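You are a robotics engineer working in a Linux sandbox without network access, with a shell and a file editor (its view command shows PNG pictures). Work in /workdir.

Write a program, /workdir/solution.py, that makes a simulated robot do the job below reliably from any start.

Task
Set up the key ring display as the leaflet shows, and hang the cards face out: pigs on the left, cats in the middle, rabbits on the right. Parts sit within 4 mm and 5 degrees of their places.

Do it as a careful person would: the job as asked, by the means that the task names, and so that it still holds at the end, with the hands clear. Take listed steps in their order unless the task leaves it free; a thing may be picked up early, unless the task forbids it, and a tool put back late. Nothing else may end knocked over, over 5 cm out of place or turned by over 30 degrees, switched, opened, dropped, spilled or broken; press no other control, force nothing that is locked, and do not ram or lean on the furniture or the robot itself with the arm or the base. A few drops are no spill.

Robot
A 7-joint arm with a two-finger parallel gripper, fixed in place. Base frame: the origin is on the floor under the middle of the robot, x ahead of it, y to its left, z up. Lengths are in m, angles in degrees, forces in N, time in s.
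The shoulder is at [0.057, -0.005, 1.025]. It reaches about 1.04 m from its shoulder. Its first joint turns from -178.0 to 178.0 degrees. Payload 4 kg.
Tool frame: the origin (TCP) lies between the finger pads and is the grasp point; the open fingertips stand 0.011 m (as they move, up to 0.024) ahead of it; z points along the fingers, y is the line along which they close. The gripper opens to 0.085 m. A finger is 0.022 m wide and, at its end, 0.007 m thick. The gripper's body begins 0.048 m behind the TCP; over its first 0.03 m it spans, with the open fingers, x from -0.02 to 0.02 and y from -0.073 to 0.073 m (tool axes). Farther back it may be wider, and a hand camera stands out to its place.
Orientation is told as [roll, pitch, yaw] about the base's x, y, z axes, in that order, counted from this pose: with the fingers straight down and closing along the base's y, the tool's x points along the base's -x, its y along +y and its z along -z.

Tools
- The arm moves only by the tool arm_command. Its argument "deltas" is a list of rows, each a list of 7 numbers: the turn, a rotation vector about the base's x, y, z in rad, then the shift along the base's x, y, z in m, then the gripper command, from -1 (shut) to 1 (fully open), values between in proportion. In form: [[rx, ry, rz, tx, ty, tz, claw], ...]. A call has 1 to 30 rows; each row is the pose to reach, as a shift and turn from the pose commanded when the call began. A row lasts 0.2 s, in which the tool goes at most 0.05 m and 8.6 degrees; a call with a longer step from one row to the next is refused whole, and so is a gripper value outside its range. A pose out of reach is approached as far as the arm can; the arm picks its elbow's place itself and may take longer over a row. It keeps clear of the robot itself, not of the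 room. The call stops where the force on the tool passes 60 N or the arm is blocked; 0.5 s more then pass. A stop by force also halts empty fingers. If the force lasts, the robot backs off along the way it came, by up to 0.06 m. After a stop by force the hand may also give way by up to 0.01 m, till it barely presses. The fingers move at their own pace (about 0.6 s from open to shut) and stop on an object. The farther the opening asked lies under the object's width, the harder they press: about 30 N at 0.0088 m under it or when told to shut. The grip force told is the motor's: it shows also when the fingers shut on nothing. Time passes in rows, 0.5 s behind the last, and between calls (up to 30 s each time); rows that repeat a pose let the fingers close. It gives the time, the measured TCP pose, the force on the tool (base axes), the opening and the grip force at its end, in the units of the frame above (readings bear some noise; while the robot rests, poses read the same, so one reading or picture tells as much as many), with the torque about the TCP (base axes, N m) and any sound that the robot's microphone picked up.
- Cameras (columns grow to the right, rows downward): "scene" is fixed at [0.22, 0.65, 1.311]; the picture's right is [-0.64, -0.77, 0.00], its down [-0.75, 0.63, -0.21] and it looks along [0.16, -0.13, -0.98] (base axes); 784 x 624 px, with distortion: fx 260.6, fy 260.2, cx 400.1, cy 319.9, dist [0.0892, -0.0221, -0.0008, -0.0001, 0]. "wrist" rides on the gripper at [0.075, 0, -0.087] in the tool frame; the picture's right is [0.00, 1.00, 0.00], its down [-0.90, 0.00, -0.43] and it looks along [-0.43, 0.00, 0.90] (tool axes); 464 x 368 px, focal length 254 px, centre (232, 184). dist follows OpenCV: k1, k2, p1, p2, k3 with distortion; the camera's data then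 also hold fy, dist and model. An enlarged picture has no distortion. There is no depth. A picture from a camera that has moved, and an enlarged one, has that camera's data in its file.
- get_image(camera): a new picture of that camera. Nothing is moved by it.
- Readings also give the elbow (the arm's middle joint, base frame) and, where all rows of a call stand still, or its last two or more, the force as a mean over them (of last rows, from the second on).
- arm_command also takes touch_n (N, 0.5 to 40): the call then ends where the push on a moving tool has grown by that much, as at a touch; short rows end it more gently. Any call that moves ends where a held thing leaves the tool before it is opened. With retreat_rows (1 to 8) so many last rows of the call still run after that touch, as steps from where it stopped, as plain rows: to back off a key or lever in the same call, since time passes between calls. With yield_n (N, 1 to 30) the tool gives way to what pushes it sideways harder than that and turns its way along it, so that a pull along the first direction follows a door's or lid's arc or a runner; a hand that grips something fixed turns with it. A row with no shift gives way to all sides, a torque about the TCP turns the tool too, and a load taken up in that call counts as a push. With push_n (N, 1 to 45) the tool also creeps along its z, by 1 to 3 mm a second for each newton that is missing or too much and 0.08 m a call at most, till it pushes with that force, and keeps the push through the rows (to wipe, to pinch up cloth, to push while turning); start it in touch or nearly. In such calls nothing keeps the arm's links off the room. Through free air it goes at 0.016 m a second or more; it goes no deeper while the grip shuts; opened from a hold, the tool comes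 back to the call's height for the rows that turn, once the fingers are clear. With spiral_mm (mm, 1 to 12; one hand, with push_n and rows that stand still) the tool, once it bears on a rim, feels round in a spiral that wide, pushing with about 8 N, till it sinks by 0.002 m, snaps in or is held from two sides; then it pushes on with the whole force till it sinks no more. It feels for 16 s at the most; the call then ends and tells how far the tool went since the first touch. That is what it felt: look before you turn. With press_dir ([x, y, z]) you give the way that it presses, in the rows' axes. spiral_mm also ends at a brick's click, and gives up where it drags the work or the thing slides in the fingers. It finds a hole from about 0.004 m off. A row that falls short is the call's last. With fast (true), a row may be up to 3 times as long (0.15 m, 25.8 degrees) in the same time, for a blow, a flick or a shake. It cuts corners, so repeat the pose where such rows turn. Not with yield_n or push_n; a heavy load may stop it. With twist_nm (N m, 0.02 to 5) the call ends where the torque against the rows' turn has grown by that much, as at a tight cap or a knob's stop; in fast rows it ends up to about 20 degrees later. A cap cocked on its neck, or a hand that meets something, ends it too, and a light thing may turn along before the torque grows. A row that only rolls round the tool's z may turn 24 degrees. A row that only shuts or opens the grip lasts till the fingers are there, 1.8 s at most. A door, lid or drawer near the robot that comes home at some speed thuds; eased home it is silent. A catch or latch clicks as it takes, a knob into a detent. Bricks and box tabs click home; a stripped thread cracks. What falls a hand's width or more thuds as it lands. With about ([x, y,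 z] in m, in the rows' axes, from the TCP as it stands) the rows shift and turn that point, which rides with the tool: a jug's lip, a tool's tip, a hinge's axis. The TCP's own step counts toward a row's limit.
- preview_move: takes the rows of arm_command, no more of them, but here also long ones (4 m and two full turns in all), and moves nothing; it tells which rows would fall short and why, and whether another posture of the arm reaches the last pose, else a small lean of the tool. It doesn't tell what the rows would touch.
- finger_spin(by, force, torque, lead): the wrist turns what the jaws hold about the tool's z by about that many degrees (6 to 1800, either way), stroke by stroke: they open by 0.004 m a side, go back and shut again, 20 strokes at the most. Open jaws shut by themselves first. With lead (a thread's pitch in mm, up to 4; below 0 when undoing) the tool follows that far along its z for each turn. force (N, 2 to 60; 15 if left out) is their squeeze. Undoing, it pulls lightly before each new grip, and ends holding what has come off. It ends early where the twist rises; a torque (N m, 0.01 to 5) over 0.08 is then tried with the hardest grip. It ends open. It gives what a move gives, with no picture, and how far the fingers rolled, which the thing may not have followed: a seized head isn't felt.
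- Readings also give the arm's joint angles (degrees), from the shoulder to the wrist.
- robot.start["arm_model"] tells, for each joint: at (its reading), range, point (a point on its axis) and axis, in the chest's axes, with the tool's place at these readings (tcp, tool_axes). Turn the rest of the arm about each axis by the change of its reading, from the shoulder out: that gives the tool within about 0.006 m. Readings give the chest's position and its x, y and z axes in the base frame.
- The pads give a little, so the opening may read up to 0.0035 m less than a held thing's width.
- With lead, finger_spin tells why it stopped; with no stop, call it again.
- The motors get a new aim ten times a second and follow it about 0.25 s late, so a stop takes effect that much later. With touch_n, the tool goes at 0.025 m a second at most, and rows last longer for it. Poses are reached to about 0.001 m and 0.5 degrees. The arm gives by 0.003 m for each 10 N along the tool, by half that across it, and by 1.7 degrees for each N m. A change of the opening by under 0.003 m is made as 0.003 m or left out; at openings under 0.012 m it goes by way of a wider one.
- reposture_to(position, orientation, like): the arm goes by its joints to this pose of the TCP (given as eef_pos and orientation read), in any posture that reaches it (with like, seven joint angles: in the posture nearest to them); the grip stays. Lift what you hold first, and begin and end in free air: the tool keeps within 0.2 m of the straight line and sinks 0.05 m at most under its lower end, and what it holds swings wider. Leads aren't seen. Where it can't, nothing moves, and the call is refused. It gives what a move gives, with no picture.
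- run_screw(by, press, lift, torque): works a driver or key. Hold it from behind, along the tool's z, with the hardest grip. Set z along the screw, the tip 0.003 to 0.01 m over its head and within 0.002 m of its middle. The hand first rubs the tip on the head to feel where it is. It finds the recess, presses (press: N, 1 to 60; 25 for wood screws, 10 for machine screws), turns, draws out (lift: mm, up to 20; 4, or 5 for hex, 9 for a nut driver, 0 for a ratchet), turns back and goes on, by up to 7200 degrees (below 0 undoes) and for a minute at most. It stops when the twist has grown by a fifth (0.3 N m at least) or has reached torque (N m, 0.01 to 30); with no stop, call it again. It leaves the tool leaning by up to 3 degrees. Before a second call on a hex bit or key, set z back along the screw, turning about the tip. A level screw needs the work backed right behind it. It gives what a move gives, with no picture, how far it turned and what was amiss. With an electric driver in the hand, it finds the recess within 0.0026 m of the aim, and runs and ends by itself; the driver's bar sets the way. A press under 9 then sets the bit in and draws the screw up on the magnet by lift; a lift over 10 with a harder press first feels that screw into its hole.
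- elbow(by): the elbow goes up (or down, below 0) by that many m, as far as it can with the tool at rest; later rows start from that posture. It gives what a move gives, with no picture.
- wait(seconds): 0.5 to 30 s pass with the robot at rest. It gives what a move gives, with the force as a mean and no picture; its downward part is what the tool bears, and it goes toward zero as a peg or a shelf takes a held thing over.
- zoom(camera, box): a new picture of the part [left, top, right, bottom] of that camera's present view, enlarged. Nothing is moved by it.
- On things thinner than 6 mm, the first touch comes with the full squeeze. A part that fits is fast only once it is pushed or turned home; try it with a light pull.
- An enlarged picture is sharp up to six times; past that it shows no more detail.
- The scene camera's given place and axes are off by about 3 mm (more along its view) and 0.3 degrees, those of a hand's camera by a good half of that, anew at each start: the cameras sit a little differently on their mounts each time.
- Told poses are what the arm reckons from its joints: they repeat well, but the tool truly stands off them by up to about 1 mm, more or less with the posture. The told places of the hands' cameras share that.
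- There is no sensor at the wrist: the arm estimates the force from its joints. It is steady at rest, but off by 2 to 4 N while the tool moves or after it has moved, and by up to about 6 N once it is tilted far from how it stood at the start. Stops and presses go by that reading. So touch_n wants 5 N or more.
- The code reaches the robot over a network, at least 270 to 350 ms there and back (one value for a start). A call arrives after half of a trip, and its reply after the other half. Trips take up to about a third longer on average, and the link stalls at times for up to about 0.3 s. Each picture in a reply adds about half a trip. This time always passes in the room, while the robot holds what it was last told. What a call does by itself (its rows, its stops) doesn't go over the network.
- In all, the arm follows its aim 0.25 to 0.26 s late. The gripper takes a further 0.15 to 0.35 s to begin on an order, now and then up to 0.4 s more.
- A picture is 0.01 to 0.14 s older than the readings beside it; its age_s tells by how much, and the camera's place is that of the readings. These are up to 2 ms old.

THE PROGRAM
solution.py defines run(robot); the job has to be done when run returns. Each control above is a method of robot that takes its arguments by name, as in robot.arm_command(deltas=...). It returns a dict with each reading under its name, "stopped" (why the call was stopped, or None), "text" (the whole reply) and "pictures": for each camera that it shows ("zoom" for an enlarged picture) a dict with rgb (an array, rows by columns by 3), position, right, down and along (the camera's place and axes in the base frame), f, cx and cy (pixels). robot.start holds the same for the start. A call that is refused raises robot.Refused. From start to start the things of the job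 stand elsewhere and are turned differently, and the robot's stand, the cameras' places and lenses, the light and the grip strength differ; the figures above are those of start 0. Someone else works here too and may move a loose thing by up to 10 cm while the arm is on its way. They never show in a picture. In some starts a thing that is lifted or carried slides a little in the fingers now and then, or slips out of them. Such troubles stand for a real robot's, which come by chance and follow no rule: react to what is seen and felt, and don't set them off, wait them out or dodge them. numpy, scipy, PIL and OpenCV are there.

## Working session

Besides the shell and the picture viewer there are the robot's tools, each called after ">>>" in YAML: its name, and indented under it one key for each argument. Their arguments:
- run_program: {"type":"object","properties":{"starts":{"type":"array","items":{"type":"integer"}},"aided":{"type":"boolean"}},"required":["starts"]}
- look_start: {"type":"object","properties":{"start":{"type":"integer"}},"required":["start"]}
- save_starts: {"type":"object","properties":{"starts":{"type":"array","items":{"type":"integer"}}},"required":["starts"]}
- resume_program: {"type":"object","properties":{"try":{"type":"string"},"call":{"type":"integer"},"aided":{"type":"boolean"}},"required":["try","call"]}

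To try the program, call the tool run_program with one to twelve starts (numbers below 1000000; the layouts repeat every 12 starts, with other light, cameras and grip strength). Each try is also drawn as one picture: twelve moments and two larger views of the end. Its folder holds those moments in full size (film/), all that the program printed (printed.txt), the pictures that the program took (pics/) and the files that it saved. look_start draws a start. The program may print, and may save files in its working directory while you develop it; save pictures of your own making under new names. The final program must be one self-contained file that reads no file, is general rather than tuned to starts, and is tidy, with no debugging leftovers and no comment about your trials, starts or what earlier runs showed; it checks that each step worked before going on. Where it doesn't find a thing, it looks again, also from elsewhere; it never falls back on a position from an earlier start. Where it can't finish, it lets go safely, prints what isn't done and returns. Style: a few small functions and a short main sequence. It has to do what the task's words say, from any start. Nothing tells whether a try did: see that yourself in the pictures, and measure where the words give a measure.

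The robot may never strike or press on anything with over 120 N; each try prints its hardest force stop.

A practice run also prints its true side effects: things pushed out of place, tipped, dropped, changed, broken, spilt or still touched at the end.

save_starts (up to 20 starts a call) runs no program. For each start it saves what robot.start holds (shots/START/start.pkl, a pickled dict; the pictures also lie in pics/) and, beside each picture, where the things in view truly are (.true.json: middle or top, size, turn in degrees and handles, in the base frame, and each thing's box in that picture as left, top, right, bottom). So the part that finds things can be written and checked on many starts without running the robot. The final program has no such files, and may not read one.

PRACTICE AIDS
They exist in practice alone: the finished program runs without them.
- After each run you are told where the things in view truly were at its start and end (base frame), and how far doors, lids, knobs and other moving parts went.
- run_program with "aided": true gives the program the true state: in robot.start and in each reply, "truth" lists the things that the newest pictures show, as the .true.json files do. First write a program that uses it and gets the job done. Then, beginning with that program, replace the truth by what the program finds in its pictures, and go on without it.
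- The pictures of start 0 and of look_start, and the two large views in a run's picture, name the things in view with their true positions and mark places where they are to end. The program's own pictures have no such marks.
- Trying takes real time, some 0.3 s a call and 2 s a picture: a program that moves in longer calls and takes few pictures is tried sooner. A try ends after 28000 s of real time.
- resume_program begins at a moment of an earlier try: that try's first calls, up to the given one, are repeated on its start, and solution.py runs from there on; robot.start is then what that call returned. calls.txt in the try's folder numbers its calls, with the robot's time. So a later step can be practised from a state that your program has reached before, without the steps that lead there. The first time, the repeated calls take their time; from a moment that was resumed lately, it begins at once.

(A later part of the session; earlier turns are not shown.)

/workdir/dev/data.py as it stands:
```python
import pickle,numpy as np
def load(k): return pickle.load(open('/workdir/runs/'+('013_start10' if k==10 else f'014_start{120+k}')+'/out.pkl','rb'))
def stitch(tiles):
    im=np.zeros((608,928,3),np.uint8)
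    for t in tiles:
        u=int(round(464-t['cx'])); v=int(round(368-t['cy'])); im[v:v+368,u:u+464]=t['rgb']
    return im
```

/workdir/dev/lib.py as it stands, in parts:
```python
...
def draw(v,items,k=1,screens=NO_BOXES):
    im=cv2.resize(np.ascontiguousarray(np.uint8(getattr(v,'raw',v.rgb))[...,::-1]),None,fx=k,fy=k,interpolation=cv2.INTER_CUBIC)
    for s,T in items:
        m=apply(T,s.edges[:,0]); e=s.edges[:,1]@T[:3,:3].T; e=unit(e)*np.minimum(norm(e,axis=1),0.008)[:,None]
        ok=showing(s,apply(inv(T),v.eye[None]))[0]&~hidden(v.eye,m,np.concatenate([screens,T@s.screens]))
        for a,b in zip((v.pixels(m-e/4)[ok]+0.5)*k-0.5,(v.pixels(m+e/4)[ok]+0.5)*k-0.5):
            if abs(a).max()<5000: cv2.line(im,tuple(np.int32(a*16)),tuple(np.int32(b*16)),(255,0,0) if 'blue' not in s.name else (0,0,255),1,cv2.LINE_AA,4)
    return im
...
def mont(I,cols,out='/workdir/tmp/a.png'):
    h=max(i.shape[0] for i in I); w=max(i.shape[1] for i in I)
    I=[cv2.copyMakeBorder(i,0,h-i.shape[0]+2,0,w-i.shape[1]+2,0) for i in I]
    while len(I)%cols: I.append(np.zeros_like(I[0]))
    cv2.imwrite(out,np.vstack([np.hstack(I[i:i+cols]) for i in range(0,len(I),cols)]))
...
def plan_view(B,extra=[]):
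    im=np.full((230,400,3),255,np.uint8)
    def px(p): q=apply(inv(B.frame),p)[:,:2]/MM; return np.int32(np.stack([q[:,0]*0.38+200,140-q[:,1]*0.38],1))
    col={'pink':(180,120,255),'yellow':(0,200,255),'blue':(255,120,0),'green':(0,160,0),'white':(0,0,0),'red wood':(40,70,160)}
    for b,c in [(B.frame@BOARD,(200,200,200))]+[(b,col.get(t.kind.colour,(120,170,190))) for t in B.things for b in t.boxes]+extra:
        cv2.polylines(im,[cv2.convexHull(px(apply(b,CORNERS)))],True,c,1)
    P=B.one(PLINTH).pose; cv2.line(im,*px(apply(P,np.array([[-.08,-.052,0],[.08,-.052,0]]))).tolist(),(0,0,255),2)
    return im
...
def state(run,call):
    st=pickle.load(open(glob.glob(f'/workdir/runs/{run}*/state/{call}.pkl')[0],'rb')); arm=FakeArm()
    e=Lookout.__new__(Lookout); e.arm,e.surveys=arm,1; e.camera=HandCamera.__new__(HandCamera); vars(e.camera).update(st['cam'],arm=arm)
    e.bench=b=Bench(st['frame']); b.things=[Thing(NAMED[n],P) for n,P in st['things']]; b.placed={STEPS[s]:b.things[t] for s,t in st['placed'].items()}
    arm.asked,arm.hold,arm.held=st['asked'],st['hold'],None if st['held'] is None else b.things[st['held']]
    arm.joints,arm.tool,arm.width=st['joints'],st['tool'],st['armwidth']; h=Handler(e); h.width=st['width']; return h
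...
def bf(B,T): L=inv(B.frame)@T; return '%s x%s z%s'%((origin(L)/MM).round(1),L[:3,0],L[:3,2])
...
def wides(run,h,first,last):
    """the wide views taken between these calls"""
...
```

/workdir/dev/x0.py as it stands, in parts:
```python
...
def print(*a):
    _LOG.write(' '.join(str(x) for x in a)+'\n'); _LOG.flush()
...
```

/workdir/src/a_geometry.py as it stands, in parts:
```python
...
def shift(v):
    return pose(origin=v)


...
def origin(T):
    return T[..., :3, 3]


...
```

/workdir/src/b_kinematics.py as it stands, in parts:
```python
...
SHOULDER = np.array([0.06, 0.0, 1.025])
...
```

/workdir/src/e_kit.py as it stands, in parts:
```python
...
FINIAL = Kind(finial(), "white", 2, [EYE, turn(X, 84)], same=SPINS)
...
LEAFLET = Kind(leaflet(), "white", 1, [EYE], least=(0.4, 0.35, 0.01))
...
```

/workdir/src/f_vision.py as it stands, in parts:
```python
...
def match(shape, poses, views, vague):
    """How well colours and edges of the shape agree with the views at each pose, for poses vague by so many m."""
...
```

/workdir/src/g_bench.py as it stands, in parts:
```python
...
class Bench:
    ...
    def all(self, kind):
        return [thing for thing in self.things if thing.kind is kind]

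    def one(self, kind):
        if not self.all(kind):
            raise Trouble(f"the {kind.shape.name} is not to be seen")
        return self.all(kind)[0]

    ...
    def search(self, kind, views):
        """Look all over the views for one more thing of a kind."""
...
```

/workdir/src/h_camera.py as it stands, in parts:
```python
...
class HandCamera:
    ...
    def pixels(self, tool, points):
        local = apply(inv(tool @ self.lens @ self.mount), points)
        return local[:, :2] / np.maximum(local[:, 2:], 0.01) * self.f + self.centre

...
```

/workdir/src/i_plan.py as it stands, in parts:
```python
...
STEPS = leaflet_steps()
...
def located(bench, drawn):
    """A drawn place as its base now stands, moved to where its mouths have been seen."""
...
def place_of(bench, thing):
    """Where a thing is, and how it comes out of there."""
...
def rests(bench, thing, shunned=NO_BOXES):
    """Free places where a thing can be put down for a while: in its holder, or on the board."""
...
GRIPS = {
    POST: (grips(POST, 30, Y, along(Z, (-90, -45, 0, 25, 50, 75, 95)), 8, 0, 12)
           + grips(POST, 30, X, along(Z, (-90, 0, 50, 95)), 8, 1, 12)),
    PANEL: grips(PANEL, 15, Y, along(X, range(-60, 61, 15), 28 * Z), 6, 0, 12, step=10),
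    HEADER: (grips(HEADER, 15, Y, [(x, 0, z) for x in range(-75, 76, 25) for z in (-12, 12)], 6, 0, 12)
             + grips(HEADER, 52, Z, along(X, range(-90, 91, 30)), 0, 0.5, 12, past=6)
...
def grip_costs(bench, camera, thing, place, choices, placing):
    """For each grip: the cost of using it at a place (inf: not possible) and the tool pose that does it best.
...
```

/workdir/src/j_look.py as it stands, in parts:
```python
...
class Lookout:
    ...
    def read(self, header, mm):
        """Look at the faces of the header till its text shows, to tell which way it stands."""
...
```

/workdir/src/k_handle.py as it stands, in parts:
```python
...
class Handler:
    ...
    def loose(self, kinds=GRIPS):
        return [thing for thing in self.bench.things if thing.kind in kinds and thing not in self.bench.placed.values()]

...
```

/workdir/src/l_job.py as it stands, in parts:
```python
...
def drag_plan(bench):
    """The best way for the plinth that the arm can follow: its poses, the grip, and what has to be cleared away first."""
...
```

>>> run_program:
  starts: [13,15,16,17,19,22,23,33]
  aided: true

```text
start 13: the program ran to its end; ended at 2991 s after 1361 calls; force stops 0; side effects: none; picture: runs/058_start13/film.png
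truly, at the start (base frame, m): display plinth middle [0.483, 0.574, 0.764], turned -134.0 degrees; grooved post middle [0.074, 0.601, 0.764], turned 37.0 degrees; grooved post middle [0.121, 0.646, 0.764], turned 37.0 degrees; peg panel middle [0.257, 0.779, 0.797], turned -47.0 degrees; dark wooden peg middle [0.461, 0.281, 0.78], turned -47.0 degrees; pig key ring card middle [0.622, 0.402, 0.764], turned -47.0 degrees; dark wooden peg middle [0.499, 0.241, 0.78], turned -47.0 degrees; cat key ring card middle [0.695, 0.272, 0.792], turned -47.0 degrees; dark wooden peg middle [0.537, 0.201, 0.78], turned -47.0 degrees; rabbit key ring card middle [0.585, 0.388, 0.792], turned -47.0 degrees; peg panel middle [0.217, 0.742, 0.797], turned -47.0 degrees; dark wooden peg middle [0.422, 0.244, 0.78], turned -47.0 degrees; pig key ring card middle [0.624, 0.192, 0.756], turned 48.0 degrees; dark wooden peg middle [0.46, 0.204, 0.78], turned -47.0 degrees; cat key ring card middle [0.554, 0.408, 0.779], turned 52.0 degrees; dark wooden peg middle [0.498, 0.164, 0.78], turned -47.0 degrees
truly, at the end (base frame, m): display plinth middle [0.365, 0.476, 0.764], turned -48.0 degrees; grooved post middle [0.301, 0.566, 0.866], turned -48.0 degrees; grooved post middle [0.448, 0.402, 0.866], turned 132.0 degrees; peg panel middle [0.375, 0.484, 0.905], turned -48.0 degrees; dark wooden peg middle [0.401, 0.424, 0.85], turned 124.0 degrees; pig key ring card middle [0.311, 0.51, 0.821], turned -48.0 degrees; dark wooden peg middle [0.318, 0.515, 0.934], turned 124.0 degrees; cat key ring card middle [0.351, 0.463, 0.82], turned -51.0 degrees; dark wooden peg middle [0.401, 0.423, 0.934], turned 130.0 degrees; rabbit key ring card middle [0.395, 0.419, 0.821], turned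 -49.0 degrees; peg panel middle [0.375, 0.484, 0.821], turned -48.0 degrees; dark wooden peg middle [0.317, 0.515, 0.849], turned -45.0 degrees; pig key ring card middle [0.312, 0.51, 0.905], turned -50.0 degrees; dark wooden peg middle [0.357, 0.468, 0.849], turned 127.0 degrees; cat key ring card middle [0.351, 0.463, 0.905], turned -50.0 degrees; dark wooden peg middle [0.36, 0.469, 0.934], turned 131.0 degrees
Trouble: the header is not where it was thought to be
Trouble: a thing slipped out of the fingers
Trouble: a thing slipped out of the fingers
Trouble: a thing slipped out of the fingers
Trouble: a thing slipped out of the fingers
halt time
calls 1355 real 3300 cpu 653 troubles 5

start 15: the program ran to its end; ended at 2284 s after 1093 calls; force stops 0; side effects: none; picture: runs/058_start15/film.png
truly, at the start (base frame, m): display plinth middle [0.225, 0.602, 0.764], turned -129.0 degrees; grooved post middle [-0.015, 0.682, 0.764], turned -155.0 degrees; grooved post middle [0.032, 0.726, 0.764], turned -155.0 degrees; peg panel middle [0.167, 0.86, 0.797], turned -47.0 degrees; dark wooden peg middle [0.373, 0.363, 0.78], turned -47.0 degrees; pig key ring card middle [0.551, 0.412, 0.792], turned -47.0 degrees; dark wooden peg middle [0.41, 0.323, 0.78], turned -47.0 degrees; cat key ring card middle [0.616, 0.309, 0.76], turned -149.0 degrees; dark wooden peg middle [0.448, 0.283, 0.78], turned -47.0 degrees; rabbit key ring card middle [0.496, 0.47, 0.792], turned -47.0 degrees; peg panel middle [0.127, 0.822, 0.797], turned -47.0 degrees; dark wooden peg middle [0.333, 0.326, 0.78], turned -47.0 degrees; pig key ring card middle [0.559, 0.203, 0.754], turned -57.0 degrees; dark wooden peg middle [0.371, 0.286, 0.78], turned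 -47.0 degrees; cat key ring card middle [0.451, 0.401, 0.761], turned 144.0 degrees; dark wooden peg middle [0.409, 0.246, 0.78], turned -47.0 degrees
truly, at the end (base frame, m): display plinth middle [0.28, 0.564, 0.764], turned -48.0 degrees; grooved post middle [0.216, 0.654, 0.866], turned -48.0 degrees; grooved post middle [0.363, 0.491, 0.866], turned 132.0 degrees; peg panel middle [0.289, 0.573, 0.905], turned -48.0 degrees; dark wooden peg middle [0.274, 0.558, 0.934], turned -47.0 degrees; pig key ring card middle [0.226, 0.599, 0.821], turned -44.0 degrees; dark wooden peg middle [0.232, 0.604, 0.934], turned -46.0 degrees; cat key ring card middle [0.267, 0.551, 0.905], turned -46.0 degrees; dark wooden peg middle [0.315, 0.512, 0.934], turned -38.0 degrees; rabbit key ring card middle [0.31, 0.508, 0.821], turned -53.0 degrees; peg panel middle [0.289, 0.573, 0.821], turned -48.0 degrees; dark wooden peg middle [0.272, 0.557, 0.849], turned -46.0 degrees; pig key ring card middle [0.226, 0.598, 0.905], turned -45.0 degrees; dark wooden peg middle [0.231, 0.604, 0.85], turned -51.0 degrees; cat key ring card middle [0.266, 0.551, 0.82], turned -46.0 degrees; dark wooden peg middle [0.315, 0.512, 0.85], turned -43.0 degrees
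Trouble: the pink card could not be taken
The display is set up.
calls 1090 real 2550 cpu 409 troubles 1

start 16: the program ran to its end; ended at 2979 s after 1301 calls; force stops 0; side effects: show peg12 on the floor; picture: runs/058_start16/film.png
truly, at the start (base frame, m): display plinth middle [0.263, 0.42, 0.764], turned -156.0 degrees; grooved post middle [0.004, 0.569, 0.764], turned -117.0 degrees; grooved post middle [0.05, 0.615, 0.764], turned -117.0 degrees; peg panel middle [0.18, 0.753, 0.797], turned -44.0 degrees; dark wooden peg middle [0.403, 0.264, 0.78], turned -44.0 degrees; pig key ring card middle [0.58, 0.319, 0.792], turned -44.0 degrees; dark wooden peg middle [0.443, 0.225, 0.78], turned -44.0 degrees; cat key ring card middle [0.681, 0.322, 0.755], turned -45.0 degrees; dark wooden peg middle [0.481, 0.186, 0.78], turned -45.0 degrees; rabbit key ring card middle [0.564, 0.376, 0.761], turned -35.0 degrees; peg panel middle [0.142, 0.714, 0.797], turned -44.0 degrees; dark wooden peg middle [0.366, 0.225, 0.78], turned -44.0 degrees; pig key ring card middle [0.664, 0.205, 0.756], turned 136.0 degrees; dark wooden peg middle [0.405, 0.186, 0.78], turned -44.0 degrees; cat key ring card middle [0.474, 0.325, 0.792], turned -44.0 degrees; dark wooden peg middle [0.444, 0.148, 0.78], turned -44.0 degrees
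truly, at the end (base frame, m): display plinth middle [0.34, 0.494, 0.764], turned -45.0 degrees; grooved post middle [0.271, 0.581, 0.866], turned -45.0 degrees; grooved post middle [0.426, 0.424, 0.866], turned 134.0 degrees; peg panel middle [0.349, 0.502, 0.905], turned -45.0 degrees; dark wooden peg middle [0.291, 0.531, 0.934], turned 45.0 degrees; cat key ring card middle [0.681, 0.322, 0.755], turned -45.0 degrees; dark wooden peg middle [0.333, 0.487, 0.934], turned 45.0 degrees; rabbit key ring card middle [0.371, 0.437, 0.821], turned -46.0 degrees; peg panel middle [0.349, 0.503, 0.821], turned -45.0 degrees; pig key ring card middle [0.664, 0.205, 0.756], turned 136.0 degrees; dark wooden peg middle [0.378, 0.444, 0.85], turned 125.0 degrees; cat key ring card middle [0.329, 0.481, 0.821], turned -46.0 degrees; rabbit key ring card middle [0.517, 0.204, 0.759], turned -57.0 degrees; green header sign middle [0.349, 0.503, 0.973], turned -45.0 degrees; white clay finial middle [0.429, 0.421, 0.982], turned 15.0 degrees; white clay finial middle [0.268, 0.584, 0.982], turned -14.0 degrees
Trouble: a thing slipped out of the fingers
Trouble: a thing slipped out of the fingers
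Trouble: a peg is not to be seen
Trouble: the peg has been moved
Trouble: the peg has been moved
Trouble: the peg has been moved
Trouble: the peg could not be taken
Trouble: the peg could not be taken
halt time
calls 1299 real 3303 cpu 819 troubles 8

start 17: the program ran to its end; ended at 2713 s after 1220 calls; force stops 0; side effects: none; picture: runs/058_start17/film.png
truly, at the start (base frame, m): display plinth middle [0.286, 0.607, 0.764], turned -52.0 degrees; grooved post middle [-0.094, 0.618, 0.764], turned 43.0 degrees; grooved post middle [-0.048, 0.665, 0.764], turned 43.0 degrees; peg panel middle [0.081, 0.804, 0.797], turned -44.0 degrees; dark wooden peg middle [0.308, 0.316, 0.78], turned -44.0 degrees; pig key ring card middle [0.528, 0.421, 0.756], turned 28.0 degrees; dark wooden peg middle [0.348, 0.278, 0.78], turned -44.0 degrees; cat key ring card middle [0.549, 0.351, 0.761], turned -44.0 degrees; dark wooden peg middle [0.387, 0.24, 0.78], turned -44.0 degrees; rabbit key ring card middle [0.427, 0.428, 0.792], turned -44.0 degrees; peg panel middle [0.043, 0.765, 0.797], turned -44.0 degrees; dark wooden peg middle [0.27, 0.277, 0.78], turned -44.0 degrees; pig key ring card middle [0.596, 0.229, 0.744], turned 73.0 degrees; dark wooden peg middle [0.31, 0.239, 0.78], turned -44.0 degrees; cat key ring card middle [0.378, 0.378, 0.792], turned -44.0 degrees; dark wooden peg middle [0.35, 0.201, 0.78], turned -44.0 degrees
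truly, at the end (base frame, m): display plinth middle [0.262, 0.566, 0.764], turned -45.0 degrees; grooved post middle [0.192, 0.653, 0.866], turned -45.0 degrees; grooved post middle [0.349, 0.498, 0.866], turned 135.0 degrees; peg panel middle [0.27, 0.575, 0.905], turned -45.0 degrees; dark wooden peg middle [0.3, 0.517, 0.935], turned -17.0 degrees; pig key ring card middle [0.02, 0.962, 0.747], turned -154.0 degrees; dark wooden peg middle [0.211, 0.602, 0.849], turned -47.0 degrees; cat key ring card middle [0.549, 0.353, 0.761], turned -42.0 degrees; dark wooden peg middle [0.256, 0.56, 0.934], turned -26.0 degrees; rabbit key ring card middle [0.292, 0.508, 0.821], turned -44.0 degrees; peg panel middle [0.271, 0.575, 0.821], turned -45.0 degrees; dark wooden peg middle [0.212, 0.604, 0.935], turned -13.0 degrees; pig key ring card middle [0.203, 0.594, 0.82], turned -43.0 degrees; dark wooden peg middle [0.3, 0.516, 0.85], turned -36.0 degrees; cat key ring card middle [0.251, 0.554, 0.821], turned -45.0 degrees; dark wooden peg middle [0.256, 0.559, 0.85], turned -35.0 degrees
Trouble: a thing slipped out of the fingers
Trouble: the peg does not sit right
Trouble: the pink card can't be reached
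Trouble: the pink card can't be reached
Trouble: the pink card can't be reached
Trouble: the pink card can't be reached
Trouble: the pink card can't be reached
Trouble: the pink card can't be reached
Trouble: the pink card can't be reached
halt troubles
calls 1219 real 3275 cpu 853 troubles 9

start 19: the program ran to its end; ended at 1631 s after 641 calls; force stops 0; side effects: none; picture: runs/058_start19/film.png
truly, at the start (base frame, m): display plinth middle [0.218, 0.622, 0.764], turned 50.0 degrees; grooved post middle [-0.046, 0.648, 0.764], turned 49.0 degrees; grooved post middle [0.0, 0.694, 0.764], turned 49.0 degrees; peg panel middle [0.132, 0.832, 0.797], turned -45.0 degrees; dark wooden peg middle [0.35, 0.34, 0.78], turned -45.0 degrees; pig key ring card middle [0.565, 0.523, 0.744], turned 129.0 degrees; dark wooden peg middle [0.389, 0.301, 0.78], turned -45.0 degrees; cat key ring card middle [0.66, 0.358, 0.756], turned 21.0 degrees; dark wooden peg middle [0.428, 0.262, 0.78], turned -45.0 degrees; rabbit key ring card middle [0.471, 0.45, 0.792], turned -45.0 degrees; peg panel middle [0.093, 0.793, 0.797], turned -45.0 degrees; dark wooden peg middle [0.312, 0.302, 0.78], turned -45.0 degrees; pig key ring card middle [0.478, 0.261, 0.76], turned -66.0 degrees; dark wooden peg middle [0.351, 0.263, 0.78], turned -45.0 degrees; cat key ring card middle [0.338, 0.417, 0.756], turned 93.0 degrees; dark wooden peg middle [0.39, 0.224, 0.78], turned -45.0 degrees
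truly, at the end (base frame, m): display plinth middle [0.277, 0.559, 0.764], turned -44.0 degrees; grooved post middle [0.207, 0.645, 0.866], turned -44.0 degrees; grooved post middle [0.365, 0.492, 0.866], turned 136.0 degrees; peg panel middle [0.286, 0.569, 0.905], turned -44.0 degrees; dark wooden peg middle [0.35, 0.34, 0.78], turned -45.0 degrees; pig key ring card middle [0.565, 0.523, 0.744], turned 129.0 degrees; dark wooden peg middle [0.389, 0.301, 0.78], turned -45.0 degrees; cat key ring card middle [0.66, 0.359, 0.756], turned 22.0 degrees; dark wooden peg middle [0.428, 0.262, 0.78], turned -45.0 degrees; rabbit key ring card middle [0.471, 0.45, 0.792], turned -45.0 degrees; peg panel middle [0.287, 0.568, 0.821], turned -44.0 degrees; dark wooden peg middle [0.312, 0.302, 0.78], turned -45.0 degrees; pig key ring card middle [0.478, 0.261, 0.76], turned -66.0 degrees; dark wooden peg middle [0.351, 0.263, 0.78], turned -45.0 degrees; cat key ring card middle [0.032, 0.6, 0.756], turned 134.0 degrees; dark wooden peg middle [0.39, 0.224, 0.78], turned -45.0 degrees
Trouble: the finial can't be reached
Trouble: the finial can't be reached
Trouble: the finial can't be reached
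Trouble: the finial can't be reached
Trouble: the finial can't be reached
Trouble: the finial can't be reached
Trouble: the finial can't be reached
Trouble: the finial can't be reached
Trouble: the finial can't be reached
halt troubles
calls 641 real 2475 cpu 722 troubles 9

start 22: the program ran to its end; ended at 2273 s after 1100 calls; force stops 0; side effects: none; picture: runs/058_start22/film.png
truly, at the start (base frame, m): display plinth middle [0.35, 0.441, 0.764], turned 23.0 degrees; grooved post middle [0.067, 0.573, 0.764], turned -114.0 degrees; grooved post middle [0.114, 0.618, 0.764], turned -114.0 degrees; peg panel middle [0.249, 0.752, 0.797], turned -46.0 degrees; dark wooden peg middle [0.455, 0.255, 0.78], turned -46.0 degrees; pig key ring card middle [0.634, 0.304, 0.792], turned -46.0 degrees; dark wooden peg middle [0.493, 0.215, 0.78], turned -46.0 degrees; cat key ring card middle [0.689, 0.246, 0.792], turned -46.0 degrees; dark wooden peg middle [0.531, 0.175, 0.78], turned -46.0 degrees; rabbit key ring card middle [0.639, 0.45, 0.744], turned 134.0 degrees; peg panel middle [0.209, 0.714, 0.797], turned -46.0 degrees; dark wooden peg middle [0.416, 0.218, 0.78], turned -46.0 degrees; pig key ring card middle [0.594, 0.193, 0.756], turned -136.0 degrees; dark wooden peg middle [0.454, 0.178, 0.78], turned -46.0 degrees; cat key ring card middle [0.471, 0.344, 0.756], turned 164.0 degrees; dark wooden peg middle [0.492, 0.138, 0.78], turned -46.0 degrees
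truly, at the end (base frame, m): display plinth middle [0.372, 0.461, 0.764], turned -46.0 degrees; grooved post middle [0.304, 0.549, 0.866], turned -46.0 degrees; grooved post middle [0.457, 0.391, 0.866], turned 134.0 degrees; peg panel middle [0.38, 0.47, 0.905], turned -46.0 degrees; dark wooden peg middle [0.408, 0.411, 0.85], turned 124.0 degrees; pig key ring card middle [0.317, 0.494, 0.821], turned -51.0 degrees; dark wooden peg middle [0.365, 0.455, 0.934], turned -35.0 degrees; cat key ring card middle [0.359, 0.45, 0.821], turned -49.0 degrees; dark wooden peg middle [0.408, 0.412, 0.934], turned 123.0 degrees; rabbit key ring card middle [0.401, 0.405, 0.905], turned -46.0 degrees; peg panel middle [0.381, 0.47, 0.821], turned -46.0 degrees; dark wooden peg middle [0.322, 0.5, 0.85], turned -35.0 degrees; pig key ring card middle [0.315, 0.494, 0.905], turned -48.0 degrees; dark wooden peg middle [0.366, 0.456, 0.85], turned 124.0 degrees; cat key ring card middle [0.359, 0.449, 0.905], turned -46.0 degrees; dark wooden peg middle [0.321, 0.5, 0.934], turned 131.0 degrees
Trouble: the header did not go in
The display is set up.
calls 1100 real 2615 cpu 459 troubles 1

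start 23: the program ran to its end; ended at 2134 s after 1046 calls; force stops 0; side effects: none; picture: runs/058_start23/film.png
truly, at the start (base frame, m): display plinth middle [0.28, 0.413, 0.764], turned 83.0 degrees; grooved post middle [-0.04, 0.547, 0.764], turned -25.0 degrees; grooved post middle [0.004, 0.594, 0.764], turned -25.0 degrees; peg panel middle [0.131, 0.736, 0.797], turned -43.0 degrees; dark wooden peg middle [0.366, 0.252, 0.78], turned -43.0 degrees; pig key ring card middle [0.542, 0.312, 0.792], turned -43.0 degrees; dark wooden peg middle [0.407, 0.214, 0.78], turned -43.0 degrees; cat key ring card middle [0.632, 0.312, 0.756], turned 37.0 degrees; dark wooden peg middle [0.447, 0.177, 0.78], turned -43.0 degrees; rabbit key ring card middle [0.547, 0.409, 0.755], turned -157.0 degrees; peg panel middle [0.093, 0.696, 0.797], turned -43.0 degrees; dark wooden peg middle [0.33, 0.212, 0.78], turned -43.0 degrees; pig key ring card middle [0.649, 0.197, 0.754], turned 146.0 degrees; dark wooden peg middle [0.37, 0.175, 0.78], turned -43.0 degrees; cat key ring card middle [0.436, 0.315, 0.792], turned -43.0 degrees; dark wooden peg middle [0.41, 0.137, 0.78], turned -43.0 degrees
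truly, at the end (base frame, m): display plinth middle [0.316, 0.511, 0.764], turned -41.0 degrees; grooved post middle [0.241, 0.593, 0.866], turned -41.0 degrees; grooved post middle [0.408, 0.449, 0.866], turned 139.0 degrees; peg panel middle [0.324, 0.522, 0.905], turned -41.0 degrees; dark wooden peg middle [0.309, 0.506, 0.934], turned -39.0 degrees; pig key ring card middle [0.258, 0.538, 0.82], turned -41.0 degrees; dark wooden peg middle [0.263, 0.546, 0.934], turned -30.0 degrees; cat key ring card middle [0.303, 0.499, 0.905], turned -39.0 degrees; dark wooden peg middle [0.357, 0.466, 0.934], turned 43.0 degrees; rabbit key ring card middle [0.35, 0.458, 0.905], turned -39.0 degrees; peg panel middle [0.324, 0.521, 0.821], turned -41.0 degrees; dark wooden peg middle [0.263, 0.544, 0.849], turned 47.0 degrees; pig key ring card middle [0.258, 0.54, 0.905], turned -40.0 degrees; dark wooden peg middle [0.311, 0.505, 0.85], turned 49.0 degrees; cat key ring card middle [0.306, 0.499, 0.821], turned -43.0 degrees; dark wooden peg middle [0.358, 0.465, 0.85], turned 131.0 degrees
Trouble: a thing slipped out of the fingers
The display is set up.
calls 1039 real 2400 cpu 385 troubles 1

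start 33: the program ran to its end; ended at 2014 s after 721 calls; force stops 0; side effects: none; picture: runs/058_start33/film.png
truly, at the start (base frame, m): display plinth middle [0.262, 0.524, 0.764], turned -161.0 degrees; grooved post middle [-0.046, 0.659, 0.764], turned -48.0 degrees; grooved post middle [0.001, 0.705, 0.764], turned -48.0 degrees; peg panel middle [0.133, 0.841, 0.797], turned -45.0 degrees; dark wooden peg middle [0.349, 0.348, 0.78], turned -45.0 degrees; pig key ring card middle [0.618, 0.462, 0.744], turned 114.0 degrees; dark wooden peg middle [0.388, 0.309, 0.78], turned -45.0 degrees; cat key ring card middle [0.583, 0.344, 0.792], turned -45.0 degrees; dark wooden peg middle [0.426, 0.27, 0.78], turned -45.0 degrees; rabbit key ring card middle [0.476, 0.54, 0.756], turned 62.0 degrees; peg panel middle [0.094, 0.803, 0.797], turned -45.0 degrees; dark wooden peg middle [0.311, 0.31, 0.78], turned -45.0 degrees; pig key ring card middle [0.533, 0.295, 0.792], turned -45.0 degrees; dark wooden peg middle [0.349, 0.271, 0.78], turned -45.0 degrees; cat key ring card middle [0.421, 0.409, 0.792], turned -45.0 degrees; dark wooden peg middle [0.388, 0.232, 0.78], turned -45.0 degrees
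truly, at the end (base frame, m): display plinth middle [0.272, 0.564, 0.764], turned -47.0 degrees; grooved post middle [0.356, 0.492, 0.866], turned 133.0 degrees; grooved post middle [0.206, 0.653, 0.866], turned -47.0 degrees; peg panel middle [0.281, 0.573, 0.821], turned -47.0 degrees; dark wooden peg middle [0.349, 0.348, 0.78], turned -45.0 degrees; pig key ring card middle [0.618, 0.462, 0.744], turned 114.0 degrees; dark wooden peg middle [0.388, 0.309, 0.78], turned -45.0 degrees; cat key ring card middle [0.035, 0.614, 0.781], turned -53.0 degrees; dark wooden peg middle [0.426, 0.27, 0.78], turned -45.0 degrees; rabbit key ring card middle [0.476, 0.54, 0.756], turned 62.0 degrees; peg panel middle [0.059, 0.665, 0.773], turned -43.0 degrees; dark wooden peg middle [0.311, 0.31, 0.78], turned -45.0 degrees; dark wooden peg middle [0.349, 0.271, 0.78], turned -45.0 degrees; cat key ring card middle [0.249, 0.399, 0.756], turned -46.0 degrees; dark wooden peg middle [0.388, 0.232, 0.78], turned -45.0 degrees; rabbit key ring card middle [0.082, 0.525, 0.756], turned 45.0 degrees
Trouble: the post could not be taken
Trouble: a thing slipped out of the fingers
Trouble: the pink card does not get to its place
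Trouble: the panel has been moved
Trouble: the panel can't be reached
Trouble: the panel can't be reached
Trouble: the panel can't be reached
Trouble: the panel can't be reached
Trouble: the yellow card is not where it was thought to be
halt troubles
calls 721 real 2912 cpu 999 troubles 9
```

```bash
cd /workdir; for s in 13 16 17 23 33; do echo == $s; grep -v "fit#" runs/058_start$s/log.txt | grep -B4 "slipped" | cut -c1-190; done
```

```text
== 13
600 1556s inspect pink card[-225 -130 12] x[0 1 0] z[1 0 -0.2] 
603 1578s pick pink card[-224 -131 11] x[0 1 0] z[1 0 -0.3] grip46@[0 -3 -20] z[0 -0.9 0.5] x[0 -0.5 -0.9] 
614 1595s grasp -> True w46.0 g13
615 1597s arm_command 4 F [-1.4 0.5 -0.9] w40.4 STOP in row 4: the held thing left the to 
615 1597s TROUBLE Trouble('a thing slipped out of the fingers') ['carry_out', 'bring', 'pick', 'line', 'follow', 'rows', 'note']
--
963 2527s carry_out step17 pink card
963 2537s pick pink card[384 -5 1] x[-0.1 1 0] z[-1 -0.1 0] grip76@[8 -1 0] z[-0.3 1 0] x[1 0.3 0] 
973 2557s grasp -> True w76.0 g11
974 2559s arm_command 4 F [1.4 -0.5 -0.2] w70.0 STOP in row 4: the held thing left the to 
974 2559s TROUBLE Trouble('a thing slipped out of the fingers') ['carry_out', 'bring', 'pick', 'line', 'follow', 'rows', 'note']
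--
1058 2789s pick pink card[-225 -130 2] x[0 1 0] z[-1 0 0] grip46@[0 -4 -8] z[0 0.9 -0.5] x[0 0.5 0.9] 
1067 2802s grasp -> True w46.0 g14
1069 2806s put step17 pink card[-62 -10 157] x[1 0 0] z[0 -0.1 1] 
1072 2815s reposture_to 0 F [-0.5 0.6 1.5] w41.3 STOP thing left the tool; the commanded 
1072 2815s TROUBLE Trouble('a thing slipped out of the fingers') ['carry_out', 'bring', 'put', 'travel', 'reach', '<genexpr>', 'reposture', 'reposture', 'note']
--
1158 2958s pick pink card[-288 -47 -3] x[0.8 0.6 0] z[-0.6 0.8 0] grip46@[0 1 6] z[0 1 0] x[0 0 1] 
1167 2971s grasp -> True w46.0 g13
1169 2974s put step17 pink card[-62 -10 158] x[1 0 0] z[0 -0.1 1] 
1170 2976s arm_command 4 F [0.6 0.3 -1.1] w40.8 STOP in row 4: the held thing left the to 
1170 2976s TROUBLE Trouble('a thing slipped out of the fingers') ['carry_out', 'bring', 'put', 'travel', 'reach', 'leave', 'line', 'follow', 'rows', 'note']
== 16
37 118s pick post[-289 -127 16] x[0 0 1] z[-1 0 0] grip30@[-8 0 -2] z[-1 0 -0.3] x[-0.3 0 1] 
45 130s grasp -> True w30.1 g39
47 133s put step1 post[-110 71 117] x[1 0 0] z[0 0 1] 
48 135s arm_command 2 F [2.4 0.4 0.5] w19.2 STOP in row 2: the held thing left the to 
48 135s TROUBLE Trouble('a thing slipped out of the fingers') ['carry_out', 'bring', 'put', 'travel', 'reach', 'leave', 'line', 'follow', 'rows', 'note']
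--
445 1072s pick peg[317 -117 31] x[1 0 0] z[0 0 1] grip8@[1 0 16] z[0.7 0 -0.7] x[-0.7 0 -0.7] 
456 1091s grasp -> True w8.0 g39
458 1097s put step10 peg[63 48 103] x[1 0 0] z[0 -1 0.2] 
459 1101s reposture_to 0 F [0.8 1.9 -1.5] w0.0 STOP thing left the tool; the commanded 
459 1101s TROUBLE Trouble('a thing slipped out of the fingers') ['carry_out', 'bring', 'put', 'travel', 'reach', '<genexpr>', 'reposture', 'note']
== 17
427 923s pick pink card[292 167 1] x[0.3 0.9 0] z[-0.9 0.3 0] grip46@[0 -1 20] z[0 1 -0.3] x[0 0.3 1] 
438 940s grasp -> True w46.1 g15
440 945s put step11 pink card[-61 75 74] x[1 0 0] z[0 -0.1 1] 
444 1003s reposture_to 0 F [0.7 0.2 0.3] w41.3 STOP thing left the tool; the commanded THUD
444 1003s TROUBLE Trouble('a thing slipped out of the fingers') ['carry_out', 'bring', 'put', 'travel', 'reach', '<genexpr>', 'reposture', 'note']
== 23
672 1427s grasp -> True w45.6 g16
674 1431s put step17 pink card[-69 78 158] x[1 0 0] z[0 -0.1 1] 
676 1437s REFUSED reposture_to it found no way there; nothing moved
685 1449s arm_command 3 F [1.9 -0.1 2.1] w40.8 STOP in row 3: the held thing left the to 
685 1449s TROUBLE Trouble('a thing slipped out of the fingers') ['carry_out', 'bring', 'put', 'check_mouths', 'peek', 'line', 'follow', 'rows', 'note']
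== 33
194 661s pick panel[-295 73 48] x[1 0 0] z[0 0 1] grip15@[12 0 23] z[-0.5 0 -0.9] x[-0.9 0 0.5] 
205 675s grasp -> True w15.1 g27
207 682s put rest panel[-75 -130 42] x[1 0 0] z[0 0 1] 
210 689s reposture_to 0 F [-0.5 2.7 -1] w6.8 STOP thing left the tool; the commanded 
210 689s TROUBLE Trouble('a thing slipped out of the fingers') ['carry_out', 'bring', 'put', 'travel', 'reach', '<genexpr>', 'reposture', 'note']
```

```bash
cd /workdir && cat > tmp/sl.py <<'EOF'
import glob,re,sys,collections
S=collections.Counter();N=collections.Counter()
for d in sorted(sum((glob.glob('/workdir/runs/%s*'%r) for r in sys.argv[1:]),[])):
    try: L=open(d+'/log.txt').read().split('\n')
    except: continue
    dt={int(l.split()[0]):float(l.split()[3][2:]) for l in open(d+'/moves.txt')}
    n=0; out=[]
    for l in L:
        w=l.split()
        if len(w)<3: continue
        if w[2]=='pick':
            kind=re.match(r'(?:\w+ )?(\w+)\[',' '.join(w[3:])).group(1); m=re.search(r'grip(\d+)@\[(\S+) (\S+) (\S+)\] z\[(\S+) (\S+) (\S+)\]',l); 
            key=kind
            if kind=='card':
                y=float(m.group(3)); zy=float(m.group(6)); past=y*(1 if zy>=0 else -1)+11*(1-zy*zy)**.5
                key='card%s past%s'%(m.group(1),'1' if past<3.2 else '4' if past<6.5 else '8')
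        if 'grasp -> True' in l and 'key' in dir(): N[key]+=1; n+=1; g=int(w[0]); gf=w[-1]
        if 'slipped' in l and 'TROUBLE' in l: S[key]+=1; out.append('#%d %s %s %.0fs'%(n,key,gf,sum(v for c,v in dt.items() if g<c<=int(w[0]))))
    print(d[14:],n,'grasps',out)
print({k:(S[k],N[k]) for k in N})
EOF
python tmp/sl.py 052 053 054 058
```

```text
052_start4 23 grasps ['#23 card46 past1 g10 19s']
052_start5 2 grasps []
053_start0 32 grasps ['#14 peg g30 2s']
053_start11 20 grasps []
053_start2 21 grasps ['#16 peg g31 6s', '#21 card46 past1 g15 14s']
053_start4 11 grasps []
053_start5 8 grasps []
053_start7 1 grasps []
054_start13 8 grasps ['#8 post g23 2s']
054_start15 0 grasps []
054_start17 21 grasps ['#13 card46 past1 g15 12s', '#14 card46 past4 g15 2s']
054_start18 27 grasps []
054_start19 13 grasps ['#7 panel g21 2s']
054_start20 29 grasps []
054_start22 21 grasps ['#21 peg g38 2s']
054_start33 23 grasps []
058_start13 31 grasps ['#16 card46 past8 g13 2s', '#25 card76 past1 g11 2s', '#27 card46 past1 g14 12s', '#28 card46 past1 g13 4s']
058_start15 28 grasps []
058_start16 21 grasps ['#2 post g39 5s', '#14 peg g39 6s']
058_start17 20 grasps ['#13 card46 past1 g15 31s']
058_start19 10 grasps []
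058_start22 28 grasps []
058_start23 24 grasps ['#19 card46 past1 g16 22s']
058_start33 13 grasps ['#6 panel g27 10s']
{'post': (2, 72), 'panel': (2, 49), 'header': (0, 34), 'finial': (0, 40), 'peg': (4, 96), 'card46 past8': (1, 28), 'card46 past1': (7, 75), 'card76 past1': (1, 12), 'card46 past4': (1, 29)}
```

```bash
cd /workdir && export OMP_NUM_THREADS=1 OPENBLAS_NUM_THREADS=1; grep -v "fit#" runs/058_start19/log.txt | sed -n '/carry_out step6/,$p' | head -30 | cut -c1-190; python - <<'EOF'
exec(open('/workdir/dev/lib.py').read())
import re
L=open('runs/058_start19/log.txt').read(); c=int(re.search(r'(\d+) \S+ TROUBLE',L).group(1))
h=state('058_start19',c); b=h.bench
for t in h.loose([FINIAL]):
    pl=place_of(b,t); costs,tools=grip_costs(b,h.camera,t,pl,GRIPS[FINIAL],False); print(bf(b,t.pose),pl.depth,np.isfinite(costs).sum(),np.sort(costs)[:4], norm(origin(t.pose)-SHOULDER))
    goal=located(b,[s for s in STEPS if s not in b.placed][0]); c2=grip_costs(b,h.camera,t,goal,GRIPS[FINIAL],True)[0]; print(np.flatnonzero(np.isfinite(costs)),np.flatnonzero(np.isfinite(c2)),len(rests(b,t)))
print(bf(b,b.one(LEAFLET).pose), bf(b,shift(SHOULDER)))
cv2.imwrite('tmp/a.png',cv2.resize(plan_view(b),None,fx=2,fy=2))
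EOF
```

```text
255 546s carry_out step6 finial
255 551s pick finial[428 -32 24] x[-0.6 -0.8 0] z[0 0 1] grip21@[-2 0 -6] z[-0.3 0 -1] x[-1 0 0.3] 
264 562s grasp -> True w20.1 g11
266 565s put step6 finial[-113 51 240] x[1 0 0] z[0 0 1] 
280 588s release left -0.3
281 591s insert 0.0 -> True 
283 594s carry_out step7 finial
283 595s pick finial[90 -44 24] x[-0.3 0.9 0] z[0 0 1] grip21@[2 0 -6] z[0.3 0 -1] x[-1 0 -0.3] 
289 603s pick finial[90 -35 24] x[-0.4 0.9 0] z[0 0 1] grip21@[2 0 -6] z[0.3 0 -1] x[-1 0 -0.3] 
292 608s pick finial[97 -39 24] x[-0.4 0.9 0] z[0 0 1] grip21@[2 0 -6] z[0.3 0 -1] x[-1 0 -0.3] 
295 611s pick finial[97 -35 22] x[-0.1 0.9 0.3] z[0.2 -0.3 0.9] grip21@[0 0 -6] z[0 0 -1] x[-1 0 0] 
298 616s free step7 finial[116 57 240] x[1 0 0] z[0 0 1]
298 616s park yellow card[125 -104 2] x[-1 0 0] z[0 -1 0] 
298 633s pick yellow card[125 -104 2] x[-1 0 0] z[0 -1 0] grip46@[0 1 6] z[0 1 0] x[0 0 -1] 
306 643s grasp -> True w46.1 g9
308 667s put rest yellow card[-200 -104 1] x[-1 0 0] z[0 -1 0] 
314 679s release left 0.2
315 681s insert 0.0 -> True 
315 681s inspect yellow card[-200 -104 1] x[-1 0 0] z[0 -1 0] 
317 684s free step7 finial[116 57 240] x[1 0 0] z[0 0 1]
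317 684s TROUBLE Trouble("the finial can't be reached") ['carry_out', 'free']
317 685s look_over
359 886s missing [] undone [7, 8, 9, 10, 11, 12, 13, 14, 15, 16, 17, 18, 19]
359 886s carry_out step7 finial
359 886s free step7 finial[116 55 240] x[1 0 0] z[0 0 1]
359 886s TROUBLE Trouble("the finial can't be reached") ['carry_out', 'free']
359 887s look_over
400 1159s missing [] undone [7, 8, 9, 10, 11, 12, 13, 14, 15, 16, 17, 18, 19]
400 1159s carry_out step7 finial
400 1160s free step7 finial[116 55 240] x[1 0 0] z[0 0 1]
[ 99.  -25.2  21.6] x[0.31 0.9  0.31] z[ 0.01 -0.33  0.94] 0.0 0 [inf inf inf inf] 0.5642584952228452
[] [ 6  9 10 11 12 13 14 15 18 30 31 32 33 34 35 36 37 38 39 40 41 42] 2
[305.2 261.   -4.4] x[1.   0.02 0.  ] z[-0. -0.  1.] [ 245.1 -507.   276.3] x[0.7  0.71 0.  ] z[0. 0. 1.]
```

```bash
cd /workdir && export OMP_NUM_THREADS=1 OPENBLAS_NUM_THREADS=1 && sed -n '/carry_out step7/,/free step7/p' runs/058_start19/log.txt | head -24 | cut -c1-150; cat dev/fm.py; n=$(sed -n '/carry_out step7/,/free step7/p' runs/058_start19/log.txt | head -24 | grep -o "fit#[0-9]*" | cut -c5- | sed -n '1p;4p;6p;9p'); python dev/fm.py 058_start19 x0.7 $n
```

```text
283 594s carry_out step7 finial
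283 595s pick finial[90 -44 24] x[-0.3 0.9 0] z[0 0 1] grip21@[2 0 -6] z[0.3 0 -1] x[-1 0 -0.3] 
289 602s fit#90 finial [0.54 0.88] [0 0 3.4] [6.6 6.8 0.3] 
289 602s fit#91 finial [0.6 0.87] [8.4 -13.4 -0.3] [5.5 5.9 0.5] 
289 603s fit#92 finial [0.64 0.94] [17 -8.9 3.6] [3.7 7 -13.2] 
289 603s pick finial[90 -35 24] x[-0.4 0.9 0] z[0 0 1] grip21@[2 0 -6] z[0.3 0 -1] x[-1 0 -0.3] 
292 607s fit#93 finial [0.51 0.84] [0 0 -1.5] [1.6 -7.8 -0.2] 
292 607s fit#94 finial [0.58 0.93] [20.4 -4 -11.3] [1.7 -4 -1.5] 
292 607s fit#95 finial [0.55 0.94] [3.7 10.5 -60.4] [3.5 16.6 -11.2] 
292 608s pick finial[97 -39 24] x[-0.4 0.9 0] z[0 0 1] grip21@[2 0 -6] z[0.3 0 -1] x[-1 0 -0.3] 
295 610s fit#96 finial [0.43 0.89] [0 0 3] [1.5 1.5 0.1] 
295 610s fit#97 finial [0.55 0.93] [25.2 -4.3 -4.3] [2.1 -1.8 -5.3] 
295 610s fit#98 finial [0.54 0.92] [12.3 3.2 -3.2] [1 -10.4 -4.4] 
295 611s pick finial[97 -35 22] x[-0.1 0.9 0.3] z[0.2 -0.3 0.9] grip21@[0 0 -6] z[0 0 -1] x[-1 0 0] 
298 616s fit#99 finial [0.75 0.96] [-4.6 -2 -27.5] [8.7 5.5 -0.2] 
298 616s fit#100 finial [0.74 0.95] [-6.7 0.6 -40.6] [6.4 6.5 -2.4] 
298 616s fit#101 finial [0.77 0.97] [-1 -4.8 -89.9] [6.8 10 -11.2] 
298 616s free step7 finial[116 57 240] x[1 0 0] z[0 0 1]
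359 886s carry_out step7 finial
359 886s free step7 finial[116 55 240] x[1 0 0] z[0 0 1]
400 1159s carry_out step7 finial
400 1160s free step7 finial[116 55 240] x[1 0 0] z[0 0 1]
441 1593s carry_out step7 finial
441 1593s free step7 finial[115 56 241] x[1 0 0] z[0 0 1]
"""python dev/fm.py RUN n n n .. -> tmp/a.png montage of fit overlays"""
import sys,glob,cv2,numpy as np
d=glob.glob(f'/workdir/runs/{sys.argv[1]}*')[0]; I=[]
k=float(sys.argv[2][1:]) if sys.argv[2][0]=='x' else 0.75
for n in sys.argv[2:]:
    if n[0]=='x': continue
    im=cv2.imread(f'{d}/fits/{n}.jpg')
    for u in range(0,im.shape[1],464):
        t=cv2.resize(im[:,u:u+464],None,fx=k,fy=k,interpolation=cv2.INTER_AREA); cv2.putText(t,n,(3,14),0,0.5,(0,0,255),2); I.append(t)
c=min(len(I),int(1400//I[0].shape[1])); r=-(-len(I)//c); c=-(-len(I)//r)
while len(I)%c: I.append(np.zeros_like(I[0]))
cv2.imwrite('/workdir/tmp/a.png',np.vstack([np.hstack(I[i:i+c]) for i in range(0,len(I),c)]))
```

View /workdir/tmp/a.png

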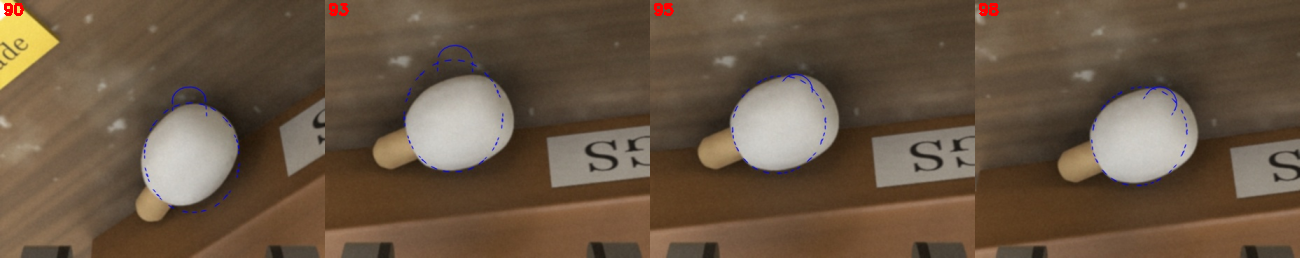

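```bash
cd /workdir && grep -v "fit#" runs/058_start19/log.txt | sed -n '1,/carry_out step1 /p' | cut -c1-150; grep -v "fit#" runs/054_start19/log.txt | sed -n '1,/carry_out step1 /p' | cut -c1-150;  python - <<'EOF'
import json
for k in (7,):
    T=json.load(open(f'/workdir/shots/{k}/pics/000_scene.true.json')); print([ (t['name'],t.get('centre')) for t in T if 'finial' in t['name']])
EOF
```

```text
0 0s look_over
21 70s missing [] undone [1, 2, 3, 4, 5, 6, 7, 8, 9, 10, 11, 12, 13, 14, 15, 16, 17, 18, 19]
21 70s set_plinth 
21 71s park yellow card[144 -17 2] x[-0.7 0.7 0] z[-0.7 -0.7 0] 
21 81s pick yellow card[144 -17 2] x[-0.7 0.7 0] z[-0.7 -0.7 0] grip46@[0 -1 6] z[0 1 0.3] x[0 0.3 -1] 
29 102s grasp -> True w46.1 g9
31 113s put rest yellow card[125 -104 1] x[-1 0 0] z[0 -1 0] 
37 128s release left 0.5
38 131s insert 0.0 -> True 
38 131s inspect yellow card[125 -104 1] x[-1 0 0] z[0 -1 0] 
40 136s drag 
46 144s grasp -> True w29.6 g18
49 168s inspect plinth[1 40 15] x[1 0 0] z[0 0 1] 
51 171s carry_out step1 post
0 3s look_over
19 54s missing [] undone [1, 2, 3, 4, 5, 6, 7, 8, 9, 10, 11, 12, 13, 14, 15, 16, 17, 18, 19]
19 54s set_plinth 
19 55s park yellow card[144 -17 2] x[-0.7 0.7 0] z[-0.7 -0.7 0] 
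19 66s pick yellow card[144 -17 2] x[-0.7 0.7 0] z[-0.7 -0.7 0] grip46@[0 -1 6] z[0 1 0.3] x[0 0.3 -1] 
27 83s grasp -> True w46.1 g8
29 98s put rest yellow card[125 -104 1] x[-1 0 0] z[0 -1 0] 
35 110s insert 0.0 -> True left 0.9 
37 114s inspect yellow card[125 -104 1] x[-1 0 0] z[0 -1 0] 
39 120s drag 
45 127s grasp -> True w29.6 g20
49 142s inspect plinth[0 41 14] x[1 0 0] z[0 0 1] 
51 145s carry_out step1 postTraceback (most recent call last):
  File "<stdin>", line 3, in <module>
TypeError: string indices must be integers, not 'str'
```

```bash
cd /workdir && export OMP_NUM_THREADS=1 OPENBLAS_NUM_THREADS=1 && python - <<'EOF'
exec(open('/workdir/dev/lib.py').read())
h=state('058_start19',21); b=h.bench; V=wides('058_start19',h,1,21); print(len(V))
I=[]
for v in V[:2]:
    for t in b.all(FINIAL):
        u,w=v.pixels(origin(t.pose)).astype(int); im=draw(v,[(FINIAL.shape,t.pose)],3)
        if 50<u<870 and 50<w<560: I.append(im[3*w-120:3*w+120,3*u-120:3*u+120])
way,grip,itw=drag_plan(b) if 0 else (0,0,0)
h2=state('058_start19',51)
I+= [plan_view(b),plan_view(h2.bench)]
mont(I,3)
EOF
sed -n '40,52p' runs/058_start19/moves.txt | cut -c1-170; awk '$1>=40 && $1<=51' runs/058_start19/moves.txt | cut -c1-170
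```

```text
3
65 rep 0 dt2.1  [181.2 645.4 934.8] [-19.2  44.  -52.5] q [ 38  69 -64  56  11  68  61] F [-1.   0.1  0. ] w29.9 
66 rep 0 dt2.7  [216.3 635.7 889.2] [  0.2  75.1 -43.9] q [ 18  88 -74  78   0  39  95] F [ 0.5 -0.5  0.6] w29.9 
70 arm 3 dt3.8 [ 37.  -13.   36.9] [253.1 622.3 925.4] [ -63.1   81.1 -102.1] q [ 18  94 -78  66  -5  57  94] F [ 0.4 -0.1 -0.3] w29.9 
72 arm 3 dt2.0 [-37.   12.9 -36.5] [216.7 634.6 889.2] [ -0.6  74.9 -44.7] q [ 18  88 -74  78   0  39  95] F [ 1.1 -0.9  0. ] w29.9 
73 arm 2 dt1.3 [  1.6  -0.9 -30.5] [218.4 634.5 859.2] [  0.3  75.3 -43.9] q [ 18  92 -74  77   2  39  98] F [0.1 0.5 0.6] w29.9 
75 arm 1 dt1.7 [-0.5  0.5 -4.1] [217.8 635.2 855.4] [  0.8  75.7 -43.9] q [ 18  92 -74  78   2  38  98] F [-0.1  1.   0.1] w29.9 
76 arm 1 dt1.0 [ 0.3 -1.2 -1. ] [217.2 633.4 854.3] [  0.2  75.2 -43.9] q [ 18  92 -74  77   2  39  98] F [ 0.9  1.  -0.2] w29.9 
77 arm 8 dt2.4 [ 0.9  0.6 -8.9] [217.5 634.4 844.6] [  0.8  75.8 -43.8] q [ 18  94 -74  77   2  38  99] F [0.1 1.3 0.9] w29.9 
78 arm 3 dt1.5 [  0.6  -0.4 -14.2] [218.4 634.3 831.7] [ -1.5  75.9 -45.9] q [ 18  95 -73  76   2  39 100] F [-1.8  4.   1. ] w29.9 
79 arm 7 dt2.5 [-0.3 -0.3 -8.3] [218.3 634.2 826.9] [ -0.2  75.5 -44.6] q [ 19  95 -73  76   2  39 100] F [-0.1  1.4  2.6] w29.9 stopped in row 7: the force on the tool c
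80 arm 3 dt1.4 [-0.2 -0.2 -3.5] [218.3 633.9 826.9] [  0.3  75.8 -44.1] q [ 18  96 -73  76   2  39 100] F [-0.5  3.3  7. ] w29.9 
81 arm 12 dt3.6 [ 48.5 -47.5  17.2] [267.3 585.3 840.6] [ -0.2  75.3 -44.6] q [ 12  93 -73  77   3  45 100] F [-0.1  1.7  0.9] w37.2 
84 arm 4 dt5.2 [0. 0. 0.] [267.1 585.6 840.5] [ -0.3  75.3 -44.6] q [ 12  93 -73  77   3  45 100] F [-0.1  1.7  1. ] w37.2 
41 arm 4 dt3.0 [0. 0. 0.] [245.9 367.3 829.5] [   2.8   14.4 -165.3] q [ 74  29   0 118  27  31 -82] F [0.5 0.5 0.2] w41.7 
42 rep 0 dt3.7  [113.4 564.  855.9] [   0.1   -0.1 -129.7] q [ 84  45   0  76   0  60 -34] F [ 0.6 -0.7 -1.3] w41.7 
44 arm 2 dt1.8 [  0.8  -0.  -45.9] [114.4 564.  810.3] [   0.1   -0.1 -129.3] q [ 84  48   0  78   0  54 -34] F [-0.6 -0.2 -1.6] w41.7 
45 arm 7 dt2.2 [  0.4   0.5 -24.8] [115.2 564.1 785.3] [   0.1   -0.1 -129.3] q [ 84  50   0  79   0  51 -34] F [ 0.1 -0.3  1.5] w41.7 
46 arm 4 dt2.1 [0. 0. 0.] [115.3 564.4 785.7] [  -0.4    0.1 -129.4] q [ 84  50  -1  79   0  50 -34] F [0.6 1.  1.9] w29.6 
47 arm 30 dt8.2 [71.3 73.5 -0.2] [186.1 638.1 785.8] [  0.4   0.  163.8] q [ 85  61  16  54 -15  66 -87] F [-0.1  0.2  1.6] w29.9 
48 arm 10 dt3.0 [41.1 28.9  0. ] [228.2 666.9 785.7] [  0.4   0.3 135.4] q [  82   68   21   40  -20   75 -113] F [ 1.1 -2.3  1.6] w29.6 
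49 arm 12 dt3.4 [ 0.1  0.6 70. ] [227.6 667.4 855.4] [  0.3   0.1 134.9] q [  81   64   22   35  -19   83 -114] F [-1.4  0.4 -1.2] w36.4 
50 rep 0 dt3.9  [ 246.2  583.8 1058.4] [   4.2   26.9 -179.8] q [ 86  44   1  44  27  93 -85] F [-1.2  1.1 -3.2] w36.4 
```

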